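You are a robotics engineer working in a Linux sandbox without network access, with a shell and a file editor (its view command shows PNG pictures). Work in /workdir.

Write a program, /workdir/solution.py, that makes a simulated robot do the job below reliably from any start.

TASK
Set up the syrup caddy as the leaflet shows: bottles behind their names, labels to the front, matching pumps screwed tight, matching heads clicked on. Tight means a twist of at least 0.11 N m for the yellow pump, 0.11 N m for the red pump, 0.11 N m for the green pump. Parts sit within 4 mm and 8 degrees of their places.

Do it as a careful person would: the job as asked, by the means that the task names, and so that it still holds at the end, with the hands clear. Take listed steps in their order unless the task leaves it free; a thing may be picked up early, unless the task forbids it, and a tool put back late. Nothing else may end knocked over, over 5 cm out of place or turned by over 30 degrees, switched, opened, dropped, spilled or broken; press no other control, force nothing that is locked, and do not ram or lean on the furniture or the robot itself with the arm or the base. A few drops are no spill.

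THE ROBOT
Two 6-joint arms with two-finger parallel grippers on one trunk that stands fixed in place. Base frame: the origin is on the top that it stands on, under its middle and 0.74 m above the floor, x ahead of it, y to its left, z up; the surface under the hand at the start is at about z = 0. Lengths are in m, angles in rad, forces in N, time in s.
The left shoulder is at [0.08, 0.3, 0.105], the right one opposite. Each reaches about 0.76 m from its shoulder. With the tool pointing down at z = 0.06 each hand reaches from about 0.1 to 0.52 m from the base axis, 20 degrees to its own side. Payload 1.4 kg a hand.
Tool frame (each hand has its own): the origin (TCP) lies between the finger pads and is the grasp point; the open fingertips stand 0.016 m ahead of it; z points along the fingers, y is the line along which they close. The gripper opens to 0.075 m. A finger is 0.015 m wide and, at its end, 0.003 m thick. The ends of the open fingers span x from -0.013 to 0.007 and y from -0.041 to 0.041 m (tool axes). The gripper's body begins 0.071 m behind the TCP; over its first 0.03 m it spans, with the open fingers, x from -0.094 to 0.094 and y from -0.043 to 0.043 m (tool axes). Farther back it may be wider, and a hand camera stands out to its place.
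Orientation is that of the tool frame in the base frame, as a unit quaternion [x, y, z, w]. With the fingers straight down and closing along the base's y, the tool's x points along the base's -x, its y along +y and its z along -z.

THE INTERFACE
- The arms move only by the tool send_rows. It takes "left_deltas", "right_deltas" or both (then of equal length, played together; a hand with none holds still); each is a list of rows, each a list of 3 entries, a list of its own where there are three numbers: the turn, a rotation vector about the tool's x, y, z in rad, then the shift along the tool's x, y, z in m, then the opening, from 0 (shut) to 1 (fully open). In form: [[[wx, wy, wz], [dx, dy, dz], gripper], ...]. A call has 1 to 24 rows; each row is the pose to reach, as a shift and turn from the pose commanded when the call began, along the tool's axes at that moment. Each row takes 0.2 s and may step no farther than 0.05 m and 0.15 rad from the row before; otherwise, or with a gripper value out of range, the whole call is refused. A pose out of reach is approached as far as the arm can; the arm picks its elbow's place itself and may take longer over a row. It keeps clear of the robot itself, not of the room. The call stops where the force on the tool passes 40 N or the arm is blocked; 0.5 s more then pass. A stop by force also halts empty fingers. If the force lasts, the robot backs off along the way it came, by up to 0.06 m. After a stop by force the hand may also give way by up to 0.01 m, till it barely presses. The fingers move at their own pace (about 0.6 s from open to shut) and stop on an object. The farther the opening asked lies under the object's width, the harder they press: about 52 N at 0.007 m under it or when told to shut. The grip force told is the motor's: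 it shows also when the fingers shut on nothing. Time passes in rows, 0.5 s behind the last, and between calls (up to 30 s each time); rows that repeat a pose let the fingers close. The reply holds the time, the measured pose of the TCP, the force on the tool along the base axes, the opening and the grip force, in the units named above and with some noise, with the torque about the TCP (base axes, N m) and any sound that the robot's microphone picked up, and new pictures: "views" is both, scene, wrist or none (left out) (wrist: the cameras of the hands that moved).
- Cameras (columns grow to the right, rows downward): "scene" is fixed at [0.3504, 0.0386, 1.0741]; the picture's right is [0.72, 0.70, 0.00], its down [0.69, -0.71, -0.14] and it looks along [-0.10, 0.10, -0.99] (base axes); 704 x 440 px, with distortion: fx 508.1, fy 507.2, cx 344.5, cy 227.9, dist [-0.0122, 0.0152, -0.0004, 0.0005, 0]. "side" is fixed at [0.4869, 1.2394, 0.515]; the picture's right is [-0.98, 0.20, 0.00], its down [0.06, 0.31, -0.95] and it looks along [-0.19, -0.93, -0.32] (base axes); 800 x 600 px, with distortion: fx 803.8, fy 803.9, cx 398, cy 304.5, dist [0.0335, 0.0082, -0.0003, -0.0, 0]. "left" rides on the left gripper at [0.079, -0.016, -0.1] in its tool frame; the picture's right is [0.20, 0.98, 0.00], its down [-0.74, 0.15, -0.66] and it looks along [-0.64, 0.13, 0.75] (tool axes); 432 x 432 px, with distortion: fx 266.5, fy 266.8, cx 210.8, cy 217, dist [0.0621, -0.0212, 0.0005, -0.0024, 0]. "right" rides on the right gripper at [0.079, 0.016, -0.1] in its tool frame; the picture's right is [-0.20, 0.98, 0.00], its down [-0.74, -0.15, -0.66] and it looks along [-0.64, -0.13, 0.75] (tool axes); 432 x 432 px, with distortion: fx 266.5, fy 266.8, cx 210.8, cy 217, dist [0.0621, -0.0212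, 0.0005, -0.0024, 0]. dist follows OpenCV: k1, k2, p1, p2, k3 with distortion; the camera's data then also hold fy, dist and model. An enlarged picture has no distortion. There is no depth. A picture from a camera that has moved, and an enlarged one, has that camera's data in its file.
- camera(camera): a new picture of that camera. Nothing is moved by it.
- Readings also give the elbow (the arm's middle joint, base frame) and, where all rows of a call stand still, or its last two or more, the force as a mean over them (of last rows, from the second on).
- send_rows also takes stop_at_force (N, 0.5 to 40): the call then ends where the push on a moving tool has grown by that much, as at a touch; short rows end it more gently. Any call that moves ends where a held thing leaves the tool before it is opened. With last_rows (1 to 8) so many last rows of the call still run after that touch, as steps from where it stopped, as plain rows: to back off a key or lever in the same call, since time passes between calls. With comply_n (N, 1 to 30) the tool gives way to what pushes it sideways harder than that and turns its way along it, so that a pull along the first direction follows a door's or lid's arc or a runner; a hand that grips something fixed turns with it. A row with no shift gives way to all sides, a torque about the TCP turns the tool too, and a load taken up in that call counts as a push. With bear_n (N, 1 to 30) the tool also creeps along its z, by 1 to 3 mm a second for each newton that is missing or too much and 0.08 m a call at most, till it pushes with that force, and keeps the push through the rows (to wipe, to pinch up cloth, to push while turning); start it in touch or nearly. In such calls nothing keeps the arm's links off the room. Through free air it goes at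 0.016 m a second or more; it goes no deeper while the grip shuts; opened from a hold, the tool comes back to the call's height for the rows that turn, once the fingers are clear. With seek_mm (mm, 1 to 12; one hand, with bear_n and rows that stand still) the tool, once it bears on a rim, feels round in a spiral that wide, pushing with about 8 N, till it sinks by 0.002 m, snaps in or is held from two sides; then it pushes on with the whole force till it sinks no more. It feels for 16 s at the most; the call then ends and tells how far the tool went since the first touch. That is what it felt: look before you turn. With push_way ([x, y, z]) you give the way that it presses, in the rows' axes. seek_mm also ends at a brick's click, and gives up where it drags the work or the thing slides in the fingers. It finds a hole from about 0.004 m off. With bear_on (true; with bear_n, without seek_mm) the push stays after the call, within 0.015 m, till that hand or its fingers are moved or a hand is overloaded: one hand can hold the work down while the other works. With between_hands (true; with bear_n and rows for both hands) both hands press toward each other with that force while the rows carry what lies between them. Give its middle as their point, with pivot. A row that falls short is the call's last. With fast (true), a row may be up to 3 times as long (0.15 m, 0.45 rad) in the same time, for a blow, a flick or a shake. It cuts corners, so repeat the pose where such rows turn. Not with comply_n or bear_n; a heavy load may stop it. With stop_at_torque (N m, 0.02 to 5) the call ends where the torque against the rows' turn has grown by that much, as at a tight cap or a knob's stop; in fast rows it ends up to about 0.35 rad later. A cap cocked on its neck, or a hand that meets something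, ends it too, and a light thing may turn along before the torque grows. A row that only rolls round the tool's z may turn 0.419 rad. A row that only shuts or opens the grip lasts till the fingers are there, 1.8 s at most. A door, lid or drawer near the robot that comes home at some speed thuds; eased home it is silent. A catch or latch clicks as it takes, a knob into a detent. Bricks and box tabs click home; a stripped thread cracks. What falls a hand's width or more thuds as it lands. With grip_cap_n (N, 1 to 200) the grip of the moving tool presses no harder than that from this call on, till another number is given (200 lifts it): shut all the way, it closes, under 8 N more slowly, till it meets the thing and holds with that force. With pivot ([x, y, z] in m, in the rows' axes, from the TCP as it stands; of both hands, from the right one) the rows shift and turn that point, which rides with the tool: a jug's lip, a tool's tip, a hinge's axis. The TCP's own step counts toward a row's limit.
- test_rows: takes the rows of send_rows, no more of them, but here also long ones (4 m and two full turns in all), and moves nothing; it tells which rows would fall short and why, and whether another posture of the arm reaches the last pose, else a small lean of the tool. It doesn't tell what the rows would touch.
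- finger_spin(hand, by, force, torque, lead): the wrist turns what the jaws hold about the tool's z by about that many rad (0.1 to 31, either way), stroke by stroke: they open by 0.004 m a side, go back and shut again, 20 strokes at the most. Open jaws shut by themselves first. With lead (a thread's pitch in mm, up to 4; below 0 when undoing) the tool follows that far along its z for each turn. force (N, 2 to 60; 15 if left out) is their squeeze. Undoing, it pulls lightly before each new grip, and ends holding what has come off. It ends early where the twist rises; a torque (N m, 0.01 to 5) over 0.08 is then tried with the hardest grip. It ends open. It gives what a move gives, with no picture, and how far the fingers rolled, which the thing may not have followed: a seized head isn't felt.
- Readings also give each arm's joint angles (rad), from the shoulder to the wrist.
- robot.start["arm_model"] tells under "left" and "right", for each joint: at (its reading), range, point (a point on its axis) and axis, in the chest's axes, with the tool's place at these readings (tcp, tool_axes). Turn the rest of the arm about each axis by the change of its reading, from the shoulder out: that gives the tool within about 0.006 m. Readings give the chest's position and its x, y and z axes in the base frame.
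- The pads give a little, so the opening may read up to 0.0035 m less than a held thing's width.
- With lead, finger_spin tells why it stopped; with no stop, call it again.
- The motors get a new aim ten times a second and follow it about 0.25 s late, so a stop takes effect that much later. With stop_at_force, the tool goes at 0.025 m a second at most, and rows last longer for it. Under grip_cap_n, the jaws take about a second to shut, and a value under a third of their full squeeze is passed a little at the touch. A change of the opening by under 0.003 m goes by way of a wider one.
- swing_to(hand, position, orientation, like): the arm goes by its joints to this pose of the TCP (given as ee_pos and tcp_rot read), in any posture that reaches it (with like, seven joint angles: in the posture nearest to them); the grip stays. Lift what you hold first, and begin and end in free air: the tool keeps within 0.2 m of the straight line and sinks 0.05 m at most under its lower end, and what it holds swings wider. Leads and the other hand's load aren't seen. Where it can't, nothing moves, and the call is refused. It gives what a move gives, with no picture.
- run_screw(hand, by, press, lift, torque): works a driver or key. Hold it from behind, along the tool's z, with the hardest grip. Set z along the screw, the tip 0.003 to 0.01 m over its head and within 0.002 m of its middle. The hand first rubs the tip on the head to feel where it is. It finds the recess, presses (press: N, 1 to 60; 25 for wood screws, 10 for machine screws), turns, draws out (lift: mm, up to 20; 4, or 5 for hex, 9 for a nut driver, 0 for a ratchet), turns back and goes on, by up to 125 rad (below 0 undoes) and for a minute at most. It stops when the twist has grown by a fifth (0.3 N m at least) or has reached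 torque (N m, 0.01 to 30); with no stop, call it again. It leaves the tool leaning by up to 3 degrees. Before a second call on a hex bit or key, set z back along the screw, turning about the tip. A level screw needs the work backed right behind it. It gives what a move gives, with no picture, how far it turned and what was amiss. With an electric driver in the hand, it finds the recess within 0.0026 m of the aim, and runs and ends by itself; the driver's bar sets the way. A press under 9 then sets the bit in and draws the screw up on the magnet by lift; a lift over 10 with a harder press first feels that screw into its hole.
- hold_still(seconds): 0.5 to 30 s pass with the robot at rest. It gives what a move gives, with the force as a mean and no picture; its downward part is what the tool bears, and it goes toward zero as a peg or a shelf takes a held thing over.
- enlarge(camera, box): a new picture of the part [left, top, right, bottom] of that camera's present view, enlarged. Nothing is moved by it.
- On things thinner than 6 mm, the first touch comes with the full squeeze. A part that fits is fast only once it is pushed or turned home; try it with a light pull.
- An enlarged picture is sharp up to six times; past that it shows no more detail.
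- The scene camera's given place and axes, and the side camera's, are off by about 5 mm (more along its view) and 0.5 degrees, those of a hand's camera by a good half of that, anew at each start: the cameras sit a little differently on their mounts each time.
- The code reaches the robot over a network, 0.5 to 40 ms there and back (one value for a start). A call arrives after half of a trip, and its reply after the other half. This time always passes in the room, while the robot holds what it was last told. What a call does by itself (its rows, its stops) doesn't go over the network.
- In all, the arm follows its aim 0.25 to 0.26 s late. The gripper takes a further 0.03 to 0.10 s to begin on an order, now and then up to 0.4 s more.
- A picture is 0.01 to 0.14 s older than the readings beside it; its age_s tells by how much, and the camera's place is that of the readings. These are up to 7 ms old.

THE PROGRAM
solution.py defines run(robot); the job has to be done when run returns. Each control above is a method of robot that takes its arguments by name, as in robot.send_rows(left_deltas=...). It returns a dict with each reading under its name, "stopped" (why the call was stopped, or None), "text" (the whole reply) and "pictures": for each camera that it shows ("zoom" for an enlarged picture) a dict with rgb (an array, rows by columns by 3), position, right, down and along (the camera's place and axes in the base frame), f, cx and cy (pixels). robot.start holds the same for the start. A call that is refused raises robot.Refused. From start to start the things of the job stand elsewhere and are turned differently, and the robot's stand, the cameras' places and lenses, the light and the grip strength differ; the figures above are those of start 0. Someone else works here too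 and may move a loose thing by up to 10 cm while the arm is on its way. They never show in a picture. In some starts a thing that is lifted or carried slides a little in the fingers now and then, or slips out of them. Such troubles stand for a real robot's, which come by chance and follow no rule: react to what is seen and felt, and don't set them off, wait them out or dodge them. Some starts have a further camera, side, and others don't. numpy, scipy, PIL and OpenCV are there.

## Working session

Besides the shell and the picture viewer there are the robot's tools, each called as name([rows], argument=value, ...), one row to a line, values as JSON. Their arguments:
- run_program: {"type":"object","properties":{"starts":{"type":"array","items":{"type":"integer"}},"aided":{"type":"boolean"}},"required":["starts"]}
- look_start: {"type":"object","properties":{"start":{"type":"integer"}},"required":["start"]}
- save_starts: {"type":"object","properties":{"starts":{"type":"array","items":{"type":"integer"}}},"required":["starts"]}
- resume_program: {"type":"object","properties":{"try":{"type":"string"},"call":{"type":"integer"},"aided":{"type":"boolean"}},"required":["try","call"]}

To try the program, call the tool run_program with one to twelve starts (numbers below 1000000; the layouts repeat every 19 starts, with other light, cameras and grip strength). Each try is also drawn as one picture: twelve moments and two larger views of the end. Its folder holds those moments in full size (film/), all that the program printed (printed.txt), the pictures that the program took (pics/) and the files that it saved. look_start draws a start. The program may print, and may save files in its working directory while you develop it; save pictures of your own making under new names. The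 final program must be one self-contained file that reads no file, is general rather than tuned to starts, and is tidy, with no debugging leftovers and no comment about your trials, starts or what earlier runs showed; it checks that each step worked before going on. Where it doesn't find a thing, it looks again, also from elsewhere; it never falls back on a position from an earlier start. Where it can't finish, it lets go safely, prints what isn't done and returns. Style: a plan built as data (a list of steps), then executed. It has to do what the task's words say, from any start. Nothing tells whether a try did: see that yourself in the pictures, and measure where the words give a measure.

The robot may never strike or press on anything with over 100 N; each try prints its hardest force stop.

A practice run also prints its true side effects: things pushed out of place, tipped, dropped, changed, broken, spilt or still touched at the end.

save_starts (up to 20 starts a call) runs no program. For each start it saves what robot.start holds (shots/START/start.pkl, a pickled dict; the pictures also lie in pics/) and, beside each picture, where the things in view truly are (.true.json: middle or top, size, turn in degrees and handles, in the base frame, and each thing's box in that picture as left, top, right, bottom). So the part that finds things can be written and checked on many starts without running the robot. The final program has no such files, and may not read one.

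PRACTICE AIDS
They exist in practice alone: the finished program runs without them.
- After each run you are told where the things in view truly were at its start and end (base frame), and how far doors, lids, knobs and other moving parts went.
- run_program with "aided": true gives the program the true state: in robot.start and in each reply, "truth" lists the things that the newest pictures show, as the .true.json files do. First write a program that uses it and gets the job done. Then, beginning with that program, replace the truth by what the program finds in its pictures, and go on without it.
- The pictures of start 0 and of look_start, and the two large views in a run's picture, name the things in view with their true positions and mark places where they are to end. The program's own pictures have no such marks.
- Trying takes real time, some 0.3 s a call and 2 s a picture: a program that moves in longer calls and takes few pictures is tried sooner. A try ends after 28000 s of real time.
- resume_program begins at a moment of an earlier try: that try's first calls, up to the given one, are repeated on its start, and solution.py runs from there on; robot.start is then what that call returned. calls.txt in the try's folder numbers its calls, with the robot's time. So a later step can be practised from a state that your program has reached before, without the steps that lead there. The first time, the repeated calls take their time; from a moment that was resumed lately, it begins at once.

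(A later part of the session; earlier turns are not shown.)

```bash
cd /workdir/dev; wc -l src/*.py *.py; cat src/00_head.py src/10_geom.py src/15_belief.py src/20_shapes.py
```

```text
    10 src/00_head.py
    86 src/10_geom.py
    79 src/15_belief.py
   212 src/20_shapes.py
   244 src/30_vision.py
    42 src/35_reading.py
   224 src/40_arm.py
   155 src/50_paths.py
   233 src/60_world.py
    16 src/65_survey.py
   111 src/70_grasps.py
   392 src/80_job.py
    50 src/90_plan.py
     8 build.py
     9 calls.py
    18 e1.py
     7 ed.py
    19 faces.py
    16 harness.py
    24 k0.py
    40 kin.py
    29 lay.py
  1854 lib.py
    20 log.py
    17 mont.py
    22 p1.py
    19 p2.py
    17 p3.py
    11 r1.py
    34 r2.py
    24 rect.py
    49 replay.py
    22 sum.py
    11 sum2.py
    16 t.py
    16 t2.py
    33 t3.py
    28 t4.py
    39 util.py
    41 vis0.py
    30 x1.py
    18 x2.py
    40 x3.py
    14 x4.py
   125 x5.py
  4524 total
import copy
from collections import Counter, namedtuple
from itertools import permutations

import cv2
import numpy as np
from numpy.linalg import inv, norm
from scipy.spatial import ConvexHull
from scipy.spatial.transform import Rotation


# ---------------------------------------------------------------- poses

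DEG = np.pi / 180
MM = 0.001
UP = np.array([0.0, 0.0, 1.0])


def rot(axis, angle):
    """Rotation matrices about a coordinate axis (0, 1 or 2)."""
    angle = np.asarray(angle, float)
    i, j = (axis + 1) % 3, (axis + 2) % 3
    R = np.zeros(angle.shape + (3, 3))
    R[..., axis, axis] = 1
    R[..., i, i] = R[..., j, j] = np.cos(angle)
    R[..., j, i] = np.sin(angle)
    R[..., i, j] = -np.sin(angle)
    return R


def pose(R=np.eye(3), p=(0, 0, 0)):
    T = np.zeros(np.broadcast_shapes(np.shape(R)[:-2], np.shape(p)[:-1]) + (4, 4))
    T[..., :3, :3], T[..., :3, 3], T[..., 3, 3] = R, p, 1
    return T


def shift(*xyz):
    return pose(p=np.ravel(xyz))


def upright(p, yaw):
    return pose(rot(2, yaw), p)


def raised(T, height):
    return pose(p=np.multiply.outer(height, UP)) @ T


def yaw_of(T):
    return np.arctan2(T[1, 0] - T[0, 1], T[0, 0] + T[1, 1])


def lean_of(T):
    return np.arccos(np.clip(T[2, 2], -1, 1))


def wrap(angle, period=2 * np.pi):
    return (angle + period / 2) % period - period / 2


def unit(v):
    return v / np.maximum(norm(v, axis=-1, keepdims=True), 1e-12)


def place(T, points):
    """Points carried by one pose or by a stack of poses."""
    return points @ np.swapaxes(T[..., :3, :3], -1, -2) + T[..., None, :3, 3]


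def nudge(T, twist):
    """T shifted by twist[:3] and turned about its own origin by twist[3:], in outer axes."""
    return pose(Rotation.from_rotvec(twist[..., 3:]).as_matrix() @ T[:3, :3], T[:3, 3] + twist[..., :3])


def twist(A, B):
    """The nudge that takes A to B."""
    return np.r_[B[:3, 3] - A[:3, 3], Rotation.from_matrix(B[:3, :3] @ A[:3, :3].T).as_rotvec()]


def between(A, B, step=0.02, turn=0.1):
    """Evenly spaced poses after A, up to B."""
    way = twist(A, B)
    count = int(max(norm(way[:3]) / step, norm(way[3:]) / turn)) + 1
    return nudge(A, np.arange(1, count + 1)[:, None] / count * way)


def lever(arm):
    """How a nudge about one point shows at another that lies so far from it."""
    L = np.eye(6)
    L[:3, 3:] = np.cross(np.eye(3), arm).T
    return L


def spread(xy, z, lean, yaw):
    """Covariance of a nudge, from deviations in mm and degrees."""
    return np.diag(np.r_[np.array([xy, xy, z]) * MM, np.array([lean, lean, yaw]) * DEG] ** 2)


# ---------------------------------------------------------------- what is known, and how surely

class Body:
    """A frame that rides on its parent, or else stands in the room."""

    def __init__(self, local=None, parent=None):
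        self.local, self.parent = local, parent

    @property
    def at(self):
        return self.local if self.parent is None else self.parent.at @ self.local

    def rides_on(self, other):
        return self.parent is not None and (self.parent is other or self.parent.rides_on(other))

    def effect(self):
        """How this body's own errors nudge it, in the room's axes."""
        return np.kron(np.eye(2), np.eye(3) if self.parent is None else self.parent.at[:3, :3])

    def correct(self, error):
        self.local = nudge(self.local, error)


class Belief:
    """One Gaussian over the errors of all bodies: things, cameras and the arms' joints."""

    def __init__(self):
        self.rows, self.P = {}, np.zeros((0, 0))

    def reset(self, body, covariance):
        if body not in self.rows:
            self.rows[body] = np.arange(len(covariance)) + len(self.P)
            self.P = np.pad(self.P, (0, len(covariance)))
        self.fade(self.rows[body], 0.0, covariance)

    def fade(self, rows, kept, covariance):
        self.P[rows] *= kept
        self.P[:, rows] *= kept
        self.P[np.ix_(rows, rows)] += covariance

    def loosen(self, body, covariance):
        self.fade(self.rows[body], 1.0, covariance)

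    def put(self, body, parent, local, covariance):
        body.parent, body.local = parent, local
        self.reset(body, covariance)

    def effects(self, bodies):
        H = np.zeros((len(bodies), 6, len(self.P)))
        for rows, body in zip(H, bodies):
            origin, link = body.at[:3, 3], body
            while link is not None:
                rows[:, self.rows[link]] = lever(origin - link.at[:3, 3]) @ link.effect()
                link = link.parent
        return H.reshape(-1, len(self.P))

    def doubt(self, bodies):
        H = self.effects(bodies)
        return H @ self.P @ H.T + 1e-10 * np.eye(len(H))

    def turn(self, camera, angle, point):
        """Shift the estimates so that a camera sees the point as if it were turned by that rotation vector."""
        ray = point - camera.at[:3, 3]
        seen = np.c_[np.cross(np.eye(3), ray) / (ray @ ray), np.eye(3)]
        doubt = self.doubt([camera])
        self.learn([camera], doubt @ seen.T @ np.linalg.solve(seen @ doubt @ seen.T, angle))

    def learn(self, bodies, nudges, covariance=None):
        """Take over that these bodies are really nudged so, with that covariance left."""
        H, before = self.effects(bodies), self.doubt(bodies)
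        gain = np.linalg.solve(before, H @ self.P).T
        if covariance is not None:
            self.P -= gain @ (before - covariance) @ gain.T
            self.P = (self.P + self.P.T) / 2
        errors = gain @ nudges
        for body, rows in self.rows.items():
            body.correct(errors[rows])


# ---------------------------------------------------------------- shapes of the things

PAINTS = ('yellow', 'red', 'green', 'dark', 'any')
COLOURS = PAINTS[:3]
OWN = 'own'


class Solid:
    """The convex hull of some points (mm), swollen by a radius. Without a paint it only hides and blocks."""

    def __init__(self, points, paint=None, radius=0.0, trust=1.0, foot=None, turned=False):
        points = np.asarray(points, float) * MM
        self.centre, self.half = (points.max(0) + points.min(0)) / 2, np.ptp(points, axis=0) / 2 + radius * MM
        self.corner = self.half[0] if turned else radius * MM
        hull = ConvexHull(points)
        self.points = points[hull.vertices]
        self.planes = np.unique(hull.equations.round(6), axis=0) - [0, 0, 0, radius * MM]
        self.paint, self.radius, self.trust = paint, radius * MM, trust
        self.foot = -np.inf if foot is None else foot * MM
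        self.middle = self.points.mean(0)
        self.reach = norm(self.points - self.middle, axis=1).max() + self.radius

    def rim(self, eye):
        """Starts and ends of the pieces of the silhouette from that eye."""
        ahead = unit(self.middle - eye)
        across = unit(np.cross(ahead, [0.31, 0.57, 0.76]))
        rays = self.points - eye
        flat = rays @ np.c_[across, np.cross(ahead, across)] / np.maximum(rays @ ahead, 1e-3)[:, None]
        order = cv2.convexHull((flat * 1000).astype(np.float32), returnPoints=False).ravel()
        return self.points[order], self.points[np.roll(order, -1)]

    def distance(self, points):
        """Signed distance to the upright box or cylinder around this solid."""
        out = abs(points - self.centre) - self.half
        x, y = out[:, 0] + self.corner, out[:, 1] + self.corner
        side = np.hypot(np.maximum(x, 0), np.maximum(y, 0)) + np.minimum(np.maximum(x, y), 0) - self.corner
        return np.hypot(np.maximum(side, 0), np.maximum(out[:, 2], 0)) + np.minimum(np.maximum(side, out[:, 2]), 0)

    def hides(self, eye, points, margin):
        """Whether the sight line from the eye to each point passes through this solid."""
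        height = self.planes[:, :3] @ eye + self.planes[:, 3] - margin
        slope = (points - eye) @ self.planes[:, :3].T
        cut = -height / np.where(abs(slope) < 1e-12, 1e-12, slope)
        enter = np.where(slope < 0, cut, 0).max(1)
        leave = np.where(slope >= 0, cut, 1).min(1)
        return (enter < leave) & (enter < 1)


def block(x, y, z, paint=None, radius=0.0, **more):
    corners = [(a, b, c) for a in (x[0] + radius, x[1] - radius) for b in (y[0] + radius, y[1] - radius)
               for c in (z[0] + radius, z[1] - radius)]
    return Solid(corners, paint, radius, **more)


def lathe(profile, paint=None, radius=0.0, sides=32, **more):
    """A round solid from (radius, height) pairs."""
    turn = np.arange(sides) * 2 * np.pi / sides
    rings = [np.c_[r * np.cos(turn), r * np.sin(turn), np.full(sides, z)] for r, z in profile]
    return Solid(np.vstack(rings), paint, radius, turned=True, **more)


class Frame:
    """A closed line (mm) on a face, anticlockwise as seen from outside: a label, a plate or a pocket's rim."""

    def __init__(self, corners, paint, trust=1.0, least=0.15):
        self.points = np.asarray(corners, float) * MM
        self.middle = self.points.mean(0)
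        self.facing = unit(np.cross(self.points[1] - self.points[0], self.points[2] - self.points[1]))
        self.paint, self.trust, self.least, self.radius, self.foot = paint, trust, least, 0.0, -np.inf

    def rim(self, eye):
        seen = len(self.points) if unit(eye - self.middle) @ self.facing > self.least else 0
        return self.points[:seen], np.roll(self.points, -1, 0)[:seen]


def plate(x, y, z, paint, **more):
    return Frame([(x[0], y, z[0]), (x[1], y, z[0]), (x[1], y, z[1]), (x[0], y, z[1])], paint, **more)


def patch(x, y, z, paint, **more):
    return Frame([(x[0], y[0], z), (x[1], y[0], z), (x[1], y[1], z), (x[0], y[1], z)], paint, **more)


def ring(r, z, paint, **more):
    turn = np.arange(32) * np.pi / 16
    return Frame(np.c_[r * np.cos(turn), r * np.sin(turn), np.full(32, z)], paint, **more)


# Every thing has z up and its front (names, label, spout) toward -y.
SLOT_PITCH = 0.09
SLOT_FLOOR = 0.009
CADDY_HEIGHT = 0.036
BOTTLE_HEIGHT = 0.124
COLLAR_HEIGHT = 0.020
TUBE_LENGTH = 0.092
PUMP_LOOSE = 0.116
PUMP_TIGHT = 0.110
HEAD_SEAT = 0.0355
HEAD_HEIGHT = 0.021
STAND_HEIGHT = 0.112
STAND_PITCH = 0.062

SHAPES = {
    'caddy': [block((-135, 135), (-40, 40), (0, 36), 'dark', 1.5, foot=5)]
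    + [patch((x - 27.2, x + 27.2), (-27.2, 27.2), 35.8, 'any', trust=0.3) for x in (-90, 0, 90)]
    + [plate((x - 36, x + 36), -40.3, (9.6, 32), 'any', trust=0.5, least=0.25) for x in (-90, 0, 90)],
    'bottle': [block((-24.6, 24.6), (-24.6, 24.6), (0.3, 90), OWN, 6.0, trust=0.5),
               lathe([(22, 90), (14, 106)]), lathe([(13, 106), (13, 124)], 'any', trust=0.3),
               ring(16.5, 109.7, 'any', trust=0.5), ring(13, 124, 'any', trust=0.5), ring(10.5, 124, 'any', trust=0.5),
               Frame([(-21, -24.7, 85), (21, -24.7, 85), (24.7, -21, 85), (24.7, 21, 85), (21, 24.7, 85),
                      (-21, 24.7, 85), (-24.7, 21, 85), (-24.7, -21, 85)], OWN, trust=0.5, least=0.85)],
    'pump': [lathe([(17.3, 0), (17.3, 18.5), (15.8, 20)], OWN),
             lathe([(8.5, 20), (8.5, 35.5)], 'any', trust=0.5),
             lathe([(4.5, 35.5), (4.5, 44), (3, 46)], 'any', trust=0.5),
             lathe([(8.5, 0), (8.5, -12), (2.75, -24)]),
             lathe([(2.75, -24), (2.75, -89), (1.8, -92)], 'any', sides=16)],
    'head': [lathe([(11.9, 0), (11.9, 19), (10.3, 20.8)], OWN),
             block((-3.8, 3.8), (-35.9, -8), (12.3, 19.2), OWN, 1.5)],
    'stand': [block((-100, 100), (-25, 25), (109, 112), 'any'), block((-100, 100), (-40, 40), (0, 3), 'any'),
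              block((-100, -97), (-25, 25), (3, 109), 'any'), block((97, 100), (-25, 25), (3, 109), 'any')],
    'leaflet': [block((-210, 210), (0, 6), (0, 305), 'any')],
    'foot': [lathe([(42, 0), (42, 140)]), block((-40, 40), (-100, 100), (0, 6))],
    'post': [lathe([(50, 0), (50, 105)]), lathe([(34, 105), (34, 150)])],
    'pole': [lathe([(24, 0), (24, 900)], sides=12)],
    'upper arm': [block((-38, 38), (-45, 45), (-35, 300))],
    'forearm': [block((-35, 280), (-40, 40), (-35, 95))],
    'wrist': [block((-35, 102), (-36, 36), (-38, 38)), block((-35, 50), (-40, 40), (30, 108))],
    'hand': [block((-94, 10), (-62, 62), (-88, -50)), block((-76, -12), (-32, 32), (-170, -85)),
             block((-50, 8), (-52, 52), (-50, 16)), block((-15, 105), (-36, 36), (-132, -85))],
}


class Thing(Body):
    """A body with the shape of some kind of thing, in some colour."""

    def __init__(self, kind, colour=None, local=None, parts=None):
        super().__init__(local)
        self.kind, self.colour = kind, colour
        self.parts = SHAPES[kind] if parts is None else parts
        self.name, self.origin = f'{colour} {kind}' if colour else kind, None

    def moved(self, at):
        return Thing(self.kind, self.colour, at, self.parts)

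    def solids(self):
        return [part for part in self.parts if isinstance(part, Solid)]

    def outline(self, eye, step, others=()):
        """Points on the edges seen from the eye, their outward normals, paints and trusts."""
        at = self.at
        local = place(inv(at), eye[None])[0]
        found = [np.zeros((0, 9))]
        for part in self.parts:
            if part.paint is None:
                continue
            starts, ends = part.rim(local)
            if not len(starts):
                continue
            lengths = norm(ends - starts, axis=1)
            passed = np.cumsum(lengths)
            count = int(np.clip(passed[-1] / step, 12, 240))
            along = (np.arange(count) + 0.5) * passed[-1] / count
            k = np.searchsorted(passed, along)
            tangents = unit(ends - starts)[k]
            points = ends[k] - tangents * (passed[k] - along)[:, None]
            normals = unit(np.cross(tangents, points - local))
            normals *= np.sign(((points - part.middle) * normals).sum(1))[:, None]
            points = points + part.radius * normals
            seen = points[:, 2] > part.foot
            paints = np.full(count, PAINTS.index(self.colour if part.paint == OWN else part.paint))
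            trusts = np.full(count, part.trust)
            for solid in self.solids():
                if solid is not part and solid.paint is not None:
                    seen &= ~solid.hides(local, points + 0.0012 * unit(local - points), 0.0)
                    if solid.paint == part.paint == OWN:
                        same = solid.hides(local, local + 2 * (points - local), 0.0005)
                        paints[same], trusts[same] = PAINTS.index('any'), 0.1 * part.trust
            found.append(np.c_[points, normals, paints, trusts, np.full(count, self.parts.index(part))][seen])
        rows = np.vstack(found)
        points, normals = place(at, rows[:, :3]), rows[:, 3:6] @ at[:3, :3].T
        seen = ~hidden(eye, points, others)
        return points[seen], normals[seen], rows[seen, 6].astype(int), rows[seen, 7], rows[seen, 8].astype(int)


def fingers(opening):
    """The fingers and their rails as the hand's camera sees them."""
    tip = [(-6.2, 0, 16), (-6.2, 2, 16), (6, 0, 16), (6, 2.8, 16), (-40.3, 1, -25), (-40.3, 3, -25), (6.4, 1, -25),
           (6.4, 10, -25), (4.4, 10, -25)]
    root = [(-34, 1, -18), (-34, 5, -18), (6.4, 1, -18), (6.4, 9, -18), (-70, 2, -55), (-70, 12, -55), (9, 2, -55),
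            (9, 24, -55)]
    parts = [block((-94, 12), (-70, 70), (-85, -53))]
    for side in (-1, 1):
        tip_at, root_at = ((np.array(points) + [0, opening / MM / 2, 0]) * [1, side, 1] for points in (tip, root))
        parts += [Solid(tip_at, 'dark', foot=-16), Solid(root_at)]
    return parts


def hidden(eye, points, things, margin=0.001):
    """Whether any of the things stands between the eye and each point."""
    covered = np.zeros(len(points), bool)
    rays = unit(points - eye)
    for thing in things:
        at = thing.at
        back = inv(at)
        local_eye, local_points = place(back, eye[None])[0], place(back, points)
        for solid in thing.solids():
            near = norm(np.cross(rays, place(at, solid.middle[None])[0] - eye), axis=1) < solid.reach + margin
            if near.any():
                covered[near] |= solid.hides(local_eye, local_points[near], margin)
    return covered
```

```bash
cd /workdir/dev; cat src/30_vision.py src/35_reading.py
```

```text
# ---------------------------------------------------------------- fitting outlines to pictures

# How each paint shows in the logarithms of red, green and blue.
PAINT_AXES = np.array([[0.4, 0.6, -1.0], [1.0, -0.8, -0.2], [-1.0, 1.0, 0.0], [-0.2, -0.2, -0.2], [0.33, 0.33, 0.33]],
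                      np.float32)
ANY = PAINTS.index('any')
LEAST_POINTS = 12


def logs(rgb):
    return np.log(rgb + np.float32(14))


class View:
    """A picture without distortion, and the pose that its camera reports."""

    def __init__(self, picture):
        self.f, self.centre = picture['f'], np.array([picture['cx'], picture['cy']])
        self.rgb = picture['rgb']
        self.size = np.array(self.rgb.shape[1::-1])
        if picture.get('dist') is not None:
            lens = np.array([[self.f, 0, picture['cx']], [0, self.f, picture['cy']], [0, 0, 1]])
            given = lens.copy()
            given[1, 1] = picture.get('fy', self.f)
            maps = cv2.initUndistortRectifyMap(given, np.array(picture['dist'], float), None, lens,
                                               tuple(self.size), cv2.CV_32FC1)
            self.rgb = cv2.remap(self.rgb, *maps, cv2.INTER_CUBIC, borderMode=cv2.BORDER_REPLICATE)
        self.smooth = cv2.GaussianBlur(self.rgb.astype(np.float32), (0, 0), 0.8)
        axes = np.array([picture['right'], picture['down'], picture['along']]).T
        self.told = pose(Rotation.from_matrix(axes).as_matrix(), picture['position'])
        self.slopes = {}

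    def remade(self, rgb, f, centre):
        view = copy.copy(self)
        view.rgb, view.f, view.centre, view.size, view.slopes = rgb, f, centre, np.array(rgb.shape[1::-1]), {}
        view.smooth = cv2.GaussianBlur(rgb.astype(np.float32), (0, 0), 0.8)
        return view

    def around(self, pixels, border):
        """The part of the view around these pixels."""
        low = np.clip(pixels.min(0) - border, 0, self.size - 8).astype(int)
        high = np.clip(pixels.max(0) + border, low + 8, self.size).astype(int)
        return self.remade(self.rgb[low[1]:high[1], low[0]:high[0]], self.f, self.centre - low)

    def patched(self, parts, zoom):
        """The view blown up, with enlarged views of its parts laid over it."""
        rgb = cv2.resize(self.rgb, None, fx=zoom, fy=zoom, interpolation=cv2.INTER_CUBIC)
        f, centre = self.f * zoom, (self.centre + 0.5) * zoom - 0.5
        for part in parts:
            warp = np.c_[np.eye(2) * f / part.f, centre - part.centre * f / part.f]
            cv2.warpAffine(part.rgb, warp, rgb.shape[1::-1], rgb, cv2.INTER_LINEAR, cv2.BORDER_TRANSPARENT)
        return self.remade(rgb, f, centre)

    def pixels(self, camera, points):
        local = (points - camera[:3, 3]) @ camera[:3, :3]
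        return local[..., :2] / np.maximum(local[..., 2:], 1e-3) * self.f + self.centre

    def inside(self, pixels, border=2):
        return ((pixels >= border) & (pixels < self.size - 1 - border)).all(-1)

    def sample(self, pixels):
        pixels = pixels.astype(np.float32)
        return cv2.remap(self.smooth, pixels[..., 0], pixels[..., 1], cv2.INTER_LINEAR,
                         borderMode=cv2.BORDER_REPLICATE)

    def edges(self, pixels, normals, paints, reach):
        """Offsets along each normal, and how much each offset looks like a step off that paint."""
        offsets = np.arange(-np.ceil(reach) - 2.5, np.ceil(reach) + 2.6, 0.5)
        line = pixels[:, None] + offsets[:, None] * normals[:, None]
        side = 1.5 * normals[:, None, ::-1] * [1, -1]
        colours = (self.sample(line - side) + self.sample(line) + self.sample(line + side)) / 3
        tone = np.einsum('nsc,nc->ns', logs(colours), PAINT_AXES[paints])
        fitting = np.where(paints[:, None] == ANY, 1, np.clip((tone[:, :-8] - tone[:, 8:]) / 0.15, 0, 1))
        steep = norm(colours[:, 5:-3] - colours[:, 3:-5], axis=-1)
        before, here, after = steep[:, :-2], steep[:, 1:-1], steep[:, 2:]
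        peak = (here > before) & (here >= after)
        exact = offsets[5:-5] + 0.25 * (before - after) / np.minimum(before - 2 * here + after, -1e-6)
        return np.where(peak, exact, 0), peak * fitting[:, 1:-1] * here ** 2 / (here ** 2 + 7.0 ** 2), here

    def agreement(self, pixels, normals, paints, blur):
        """How well the picture shows an edge of that paint and direction at each of these pixels (0 to 1)."""
        if blur not in self.slopes:
            tones = cv2.GaussianBlur(logs(self.smooth), (0, 0), blur) @ PAINT_AXES.T
            self.slopes[blur] = np.stack(np.gradient(tones, axis=(1, 0)), -1) * np.float32(2.5 * np.hypot(blur, 1.2))
        spots = np.clip(np.rint(pixels), 0, self.size - 1).astype(int)
        slope = self.slopes[blur][spots[..., 1], spots[..., 0], paints]
        fall = -(slope * normals).sum(-1)
        fall = np.where(paints == ANY, abs(fall), fall)
        steep = norm(slope, axis=-1) + 1e-6
        return np.clip(fall / steep, 0, 1) ** 4 * steep / (steep + 0.12) * self.inside(pixels)


def image_normals(camera, normals):
    return unit((normals @ camera[:3, :3])[..., :2])


class Fit:
    """The poses of a camera and of things that put the things' outlines on the edges in its views.

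    doubt is the joint covariance of the poses given; reach is how far off, in rad, an edge may be at most.
    With guess, a pose of the first thing, the fit begins there.
    support tells for each thing the share of its edge points that were met; merit rates the whole fit likewise.
    """

    def __init__(self, views, camera, things, doubt, others, reach, guess=None):
        self.camera, self.things = camera, [thing.moved(thing.at) for thing in things]
        first, prior = [camera] + [thing.at for thing in things], inv(doubt)
        self.covariance, self.doubt, self.reach = doubt, doubt, reach
        self.support, self.merit = {thing.name: 0.0 for thing in things}, 0.0
        if guess is not None:
            self.things[0].local = guess
        self.nudges = self.moved_from(first)
        for span in (1.0, 0.5, 0.25, 0.1):
            if not self.gather(views, others, span):
                break
            step = self.solve(prior, self.nudges)
            self.camera = nudge(self.camera, step[:6])
            for i, thing in enumerate(self.things, 1):
                thing.correct(step[6 * i:6 * i + 6])
            self.nudges = self.moved_from(first)

    def moved_from(self, poses):
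        return np.concatenate([twist(a, b) for a, b in zip(poses, [self.camera] + [thing.at for thing in self.things])])

    def gather(self, views, others, span):
        """Edge candidates around every outline point, and how the poses move those points."""
        eye, self.batches = self.camera[:3, 3], []
        sharpest = sorted(views, key=lambda view: -view.f)
        for i, thing in enumerate(self.things, 1):
            gap = max(5 * norm(thing.at[:3, 3] - eye) / sharpest[0].f, 0.0012)
            blockers = [other for other in self.things if other is not thing] + list(others)
            points, normals, paints, trusts, parts = thing.outline(eye, gap, blockers)
            left = np.ones(len(points), bool)
            for view in sharpest:
                pixels = view.pixels(self.camera, points)
                use = left & view.inside(pixels, 4)
                left &= ~use
                if not use.any():
                    continue
                P, N = points[use], normals[use]
                depth = (P - eye) @ self.camera[:3, 2]
                scale = view.f / depth / norm((N @ self.camera[:3, :3])[:, :2], axis=1)
                J = np.zeros((len(P), 6 * len(self.things) + 6))
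                J[:, :6] = -np.c_[N, np.cross(P - eye, N)]
                J[:, 6 * i:6 * i + 6] = np.c_[N, np.cross(P - thing.at[:3, 3], N)]
                noise = np.hypot(0.45, 0.00012 * scale)
                unsure = 3 * np.sqrt(((J @ self.doubt) * J).sum(1)) + 0.0015
                reach = np.maximum(span * np.minimum(unsure * scale, self.reach * view.f), 4 * noise)
                found = view.edges(pixels[use], image_normals(self.camera, N), paints[use], reach.max())
                self.batches.append(dict(name=thing.name, J=J * scale[:, None], edges=found, noise=noise, reach=reach,
                                         trust=trusts[use], part=parts[use], view=view, points=P, normals=N, scale=scale))
        return bool(self.batches)

    def solve(self, prior, moved):
        """A robust least-squares step; each round picks the edge nearest to where the outline then lies."""
        step = np.zeros(len(moved))
        for tight in (0.6, 0.45, 0.35, 0.28, 0.22):
            A, b = prior.copy(), -prior @ moved
            for batch in self.batches:
                offsets, likeness, steep = batch['edges']
                width = np.maximum(tight * batch['reach'], 1.5 * batch['noise'])
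                miss = offsets - (batch['J'] @ step)[:, None]
                merit = likeness * steep ** 0.5 / (1 + (miss / width[:, None]) ** 2)
                pick = np.arange(len(miss)), merit.argmax(1)
                batch['miss'], batch['like'] = miss[pick], likeness[pick]
                weight = batch['trust'] * batch['like'] / (1 + (miss[pick] / width) ** 2) ** 2 / batch['noise'] ** 2 / 6
                A += (batch['J'].T * weight) @ batch['J']
                b += (batch['J'].T * weight) @ offsets[pick]
            step = np.linalg.solve(A, b)
        self.covariance = inv(A)
        names = np.concatenate([[batch['name']] * len(batch['miss']) for batch in self.batches])
        trust, like, miss, noise = (np.concatenate([batch[key] for batch in self.batches])
                                    for key in ('trust', 'like', 'miss', 'noise'))
        for name in set(names):
            mine = trust * (names == name)
            self.support[name] = mine @ ((like > 0.35) & (abs(miss) < 3 * noise)) / max(mine.sum(), LEAST_POINTS)
        self.merit = trust @ (np.minimum(like / 0.5, 1) / (1 + (miss / noise / 2.5) ** 4)) / max(trust.sum(), LEAST_POINTS)
        return step


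def sharpest_view(views, camera, point):
    """The most enlarged view that shows the point."""
    return max(views, key=lambda view: view.f * view.inside(view.pixels(camera, point)))


def likely_poses(view, camera, thing, others, starts, doubt, keep=3):
    """Of the poses that doubt scatters round each start, a few different ones that agree best with the view."""
    eye, random, found = camera[:3, 3], np.random.default_rng(0), []
    scale = view.f / norm(starts[0][:3, 3] - eye)
    marks = np.vstack([solid.points[::5] for solid in thing.solids()])
    width = np.sqrt(np.linalg.eigvalsh(doubt[:3, :3]).max()) * scale
    view = view.around(view.pixels(camera, place(np.array(starts), marks)).reshape(-1, 2), 4 * width + 30)
    for start in starts:
        points, normals, paints, trusts, _ = thing.moved(start).outline(eye, max(5 / scale, 0.002), others)
        use = view.inside(view.pixels(camera, points), -10)
        use &= np.cumsum(use) % (use.sum() // 160 + 1) == 0
        if not use.any():
            continue
        points, normals, paints, trusts = points[use], image_normals(camera, normals[use]), paints[use], trusts[use]
        nudges = np.zeros((1, 6))
        for share, count in ((1.3, 900), (0.4, 400), (0.15, 300)):
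            nudges = np.resize(nudges, (count, 6)) + share * random.multivariate_normal(np.zeros(6), doubt, count)
            pixels = view.pixels(camera, place(nudge(start, nudges) @ inv(start), points))
            blur = 2.0 ** np.clip(np.floor(np.log2(0.3 * share * width)), 0, 3)
            scores = view.agreement(pixels, normals, paints, blur) @ trusts / max(trusts.sum(), LEAST_POINTS)
            best = distinct(pixels, scores, 2 * blur, 12)
            nudges = nudges[best]
        found += [(score, nudge(start, way)) for score, way in zip(scores[best], nudges)]
    if not found:
        return []
    scores, poses = map(np.array, zip(*found))
    return list(poses[distinct(view.pixels(camera, place(poses, marks)), scores, max(3, 0.001 * scale), keep)])


def distinct(pixels, scores, apart, count):
    """Indices of the best sets of pixels that lie some way from each other."""
    chosen, order = [], np.argsort(-scores)[:20 * count]
    while len(order) and len(chosen) < count:
        chosen.append(order[0])
        order = order[norm(pixels[order] - pixels[order[0]], axis=-1).mean(1) > apart]
    return chosen


def aim_camera(view, camera, things, others, reach, roll):
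    """The camera turned, within reach and roll (rad), so that the things' outlines agree best with the view."""
    eye = camera[:3, 3]
    rows = [thing.outline(eye, 8 * norm(thing.at[:3, 3] - eye) / view.f,
                          [other for other in things if other is not thing] + list(others)) for thing in things]
    points, normals, paints, trusts = (np.concatenate([row[k] for row in rows]) for k in range(4))
    use = view.inside(view.pixels(camera, points), -0.5 * reach * view.f)
    if not use.any():
        return camera
    use &= np.cumsum(use) % (use.sum() // 350 + 1) == 0
    blur = max(1.5, round(reach * view.f / 12))
    steps = np.arange(-reach, reach * 1.01, 1.5 * blur / view.f)
    rolls = np.linspace(-roll, roll, 2 * int(roll * 120 / blur) + 1) if roll * 120 >= blur else [0.0]
    turns = np.stack(np.meshgrid(steps, steps, rolls), -1).reshape(-1, 3)
    turns = Rotation.from_rotvec(turns).as_matrix()
    local = ((points[use] - eye) @ camera[:3, :3]) @ turns
    pixels = local[..., :2] / np.maximum(local[..., 2:], 1e-3) * view.f + view.centre
    score = view.agreement(pixels, image_normals(camera, normals[use]), paints[use], blur) @ trusts[use]
    return camera @ pose(turns[score.argmax()])


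# ---------------------------------------------------------------- reading labels and names

LABELLED, BLANK = 0.25, 0.15
HUES = np.array([[0.25, 1.0], [1.15, 0.15], [-0.55, 0.45], [0.05, 0.05]])


def face_colours(views, camera, at, depth, xs, zs, others):
    """The colours on a grid (mm) over the face toward -y of a frame, or None if the views don't show it well."""
    x, z = np.meshgrid(xs, zs)
    points = place(at, np.c_[x.ravel(), np.full(x.size, -depth), z.ravel()] * MM)
    view, eye = sharpest_view(views, camera, points.mean(0)), camera[:3, 3]
    pixels = view.pixels(camera, points)
    if unit(eye - points.mean(0)) @ -at[:3, 1] < 0.25 or norm(pixels[-len(xs)] - pixels[0]) < 0.35 * np.ptp(zs):
        return None
    if (view.inside(pixels) & ~hidden(eye, points, others, 0.002)).mean() < 0.85:
        return None
    return logs(view.sample(pixels.reshape(*x.shape, 2)))


def label_score(views, camera, bottle, face, others):
    """How much a face of the bottle looks like a white field between two coloured bands; nan if it isn't seen."""
    at = bottle.at @ pose(rot(2, face * np.pi / 2))
    colours = face_colours(views, camera, at, 25, np.arange(-14, 15, 2), np.arange(30, 76), others)
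    if colours is None:
        return np.nan
    tone = np.convolve(np.median(colours @ PAINT_AXES[COLOURS.index(bottle.colour)], 1), np.ones(3) / 3, 'same')
    slips = np.arange(-3, 4)
    return np.minimum(tone[6 + slips] - tone[13 + slips], tone[40 + slips] - tone[33 + slips]).max()


def hue_of(colours):
    """The index of the nearest of the three colours and grey, for logarithms of red, green and blue."""
    return norm(-np.diff(colours)[..., None, :] - HUES, axis=-1).argmin(-1)


def plate_colours(views, camera, caddy, side, others):
    """What each of the three places for a name shows on one long side of the caddy: a hue, or -1 if it isn't seen."""
    at = caddy.at @ pose(rot(2, side * np.pi))
    found = [face_colours(views, camera, at, 40, np.arange(-32, 33, 4) + x, np.arange(12, 31, 2), others) for x in (-90, 0, 90)]
    return np.array([-1 if colours is None else np.bincount(hue_of(colours).ravel()).argmax() for colours in found])
```

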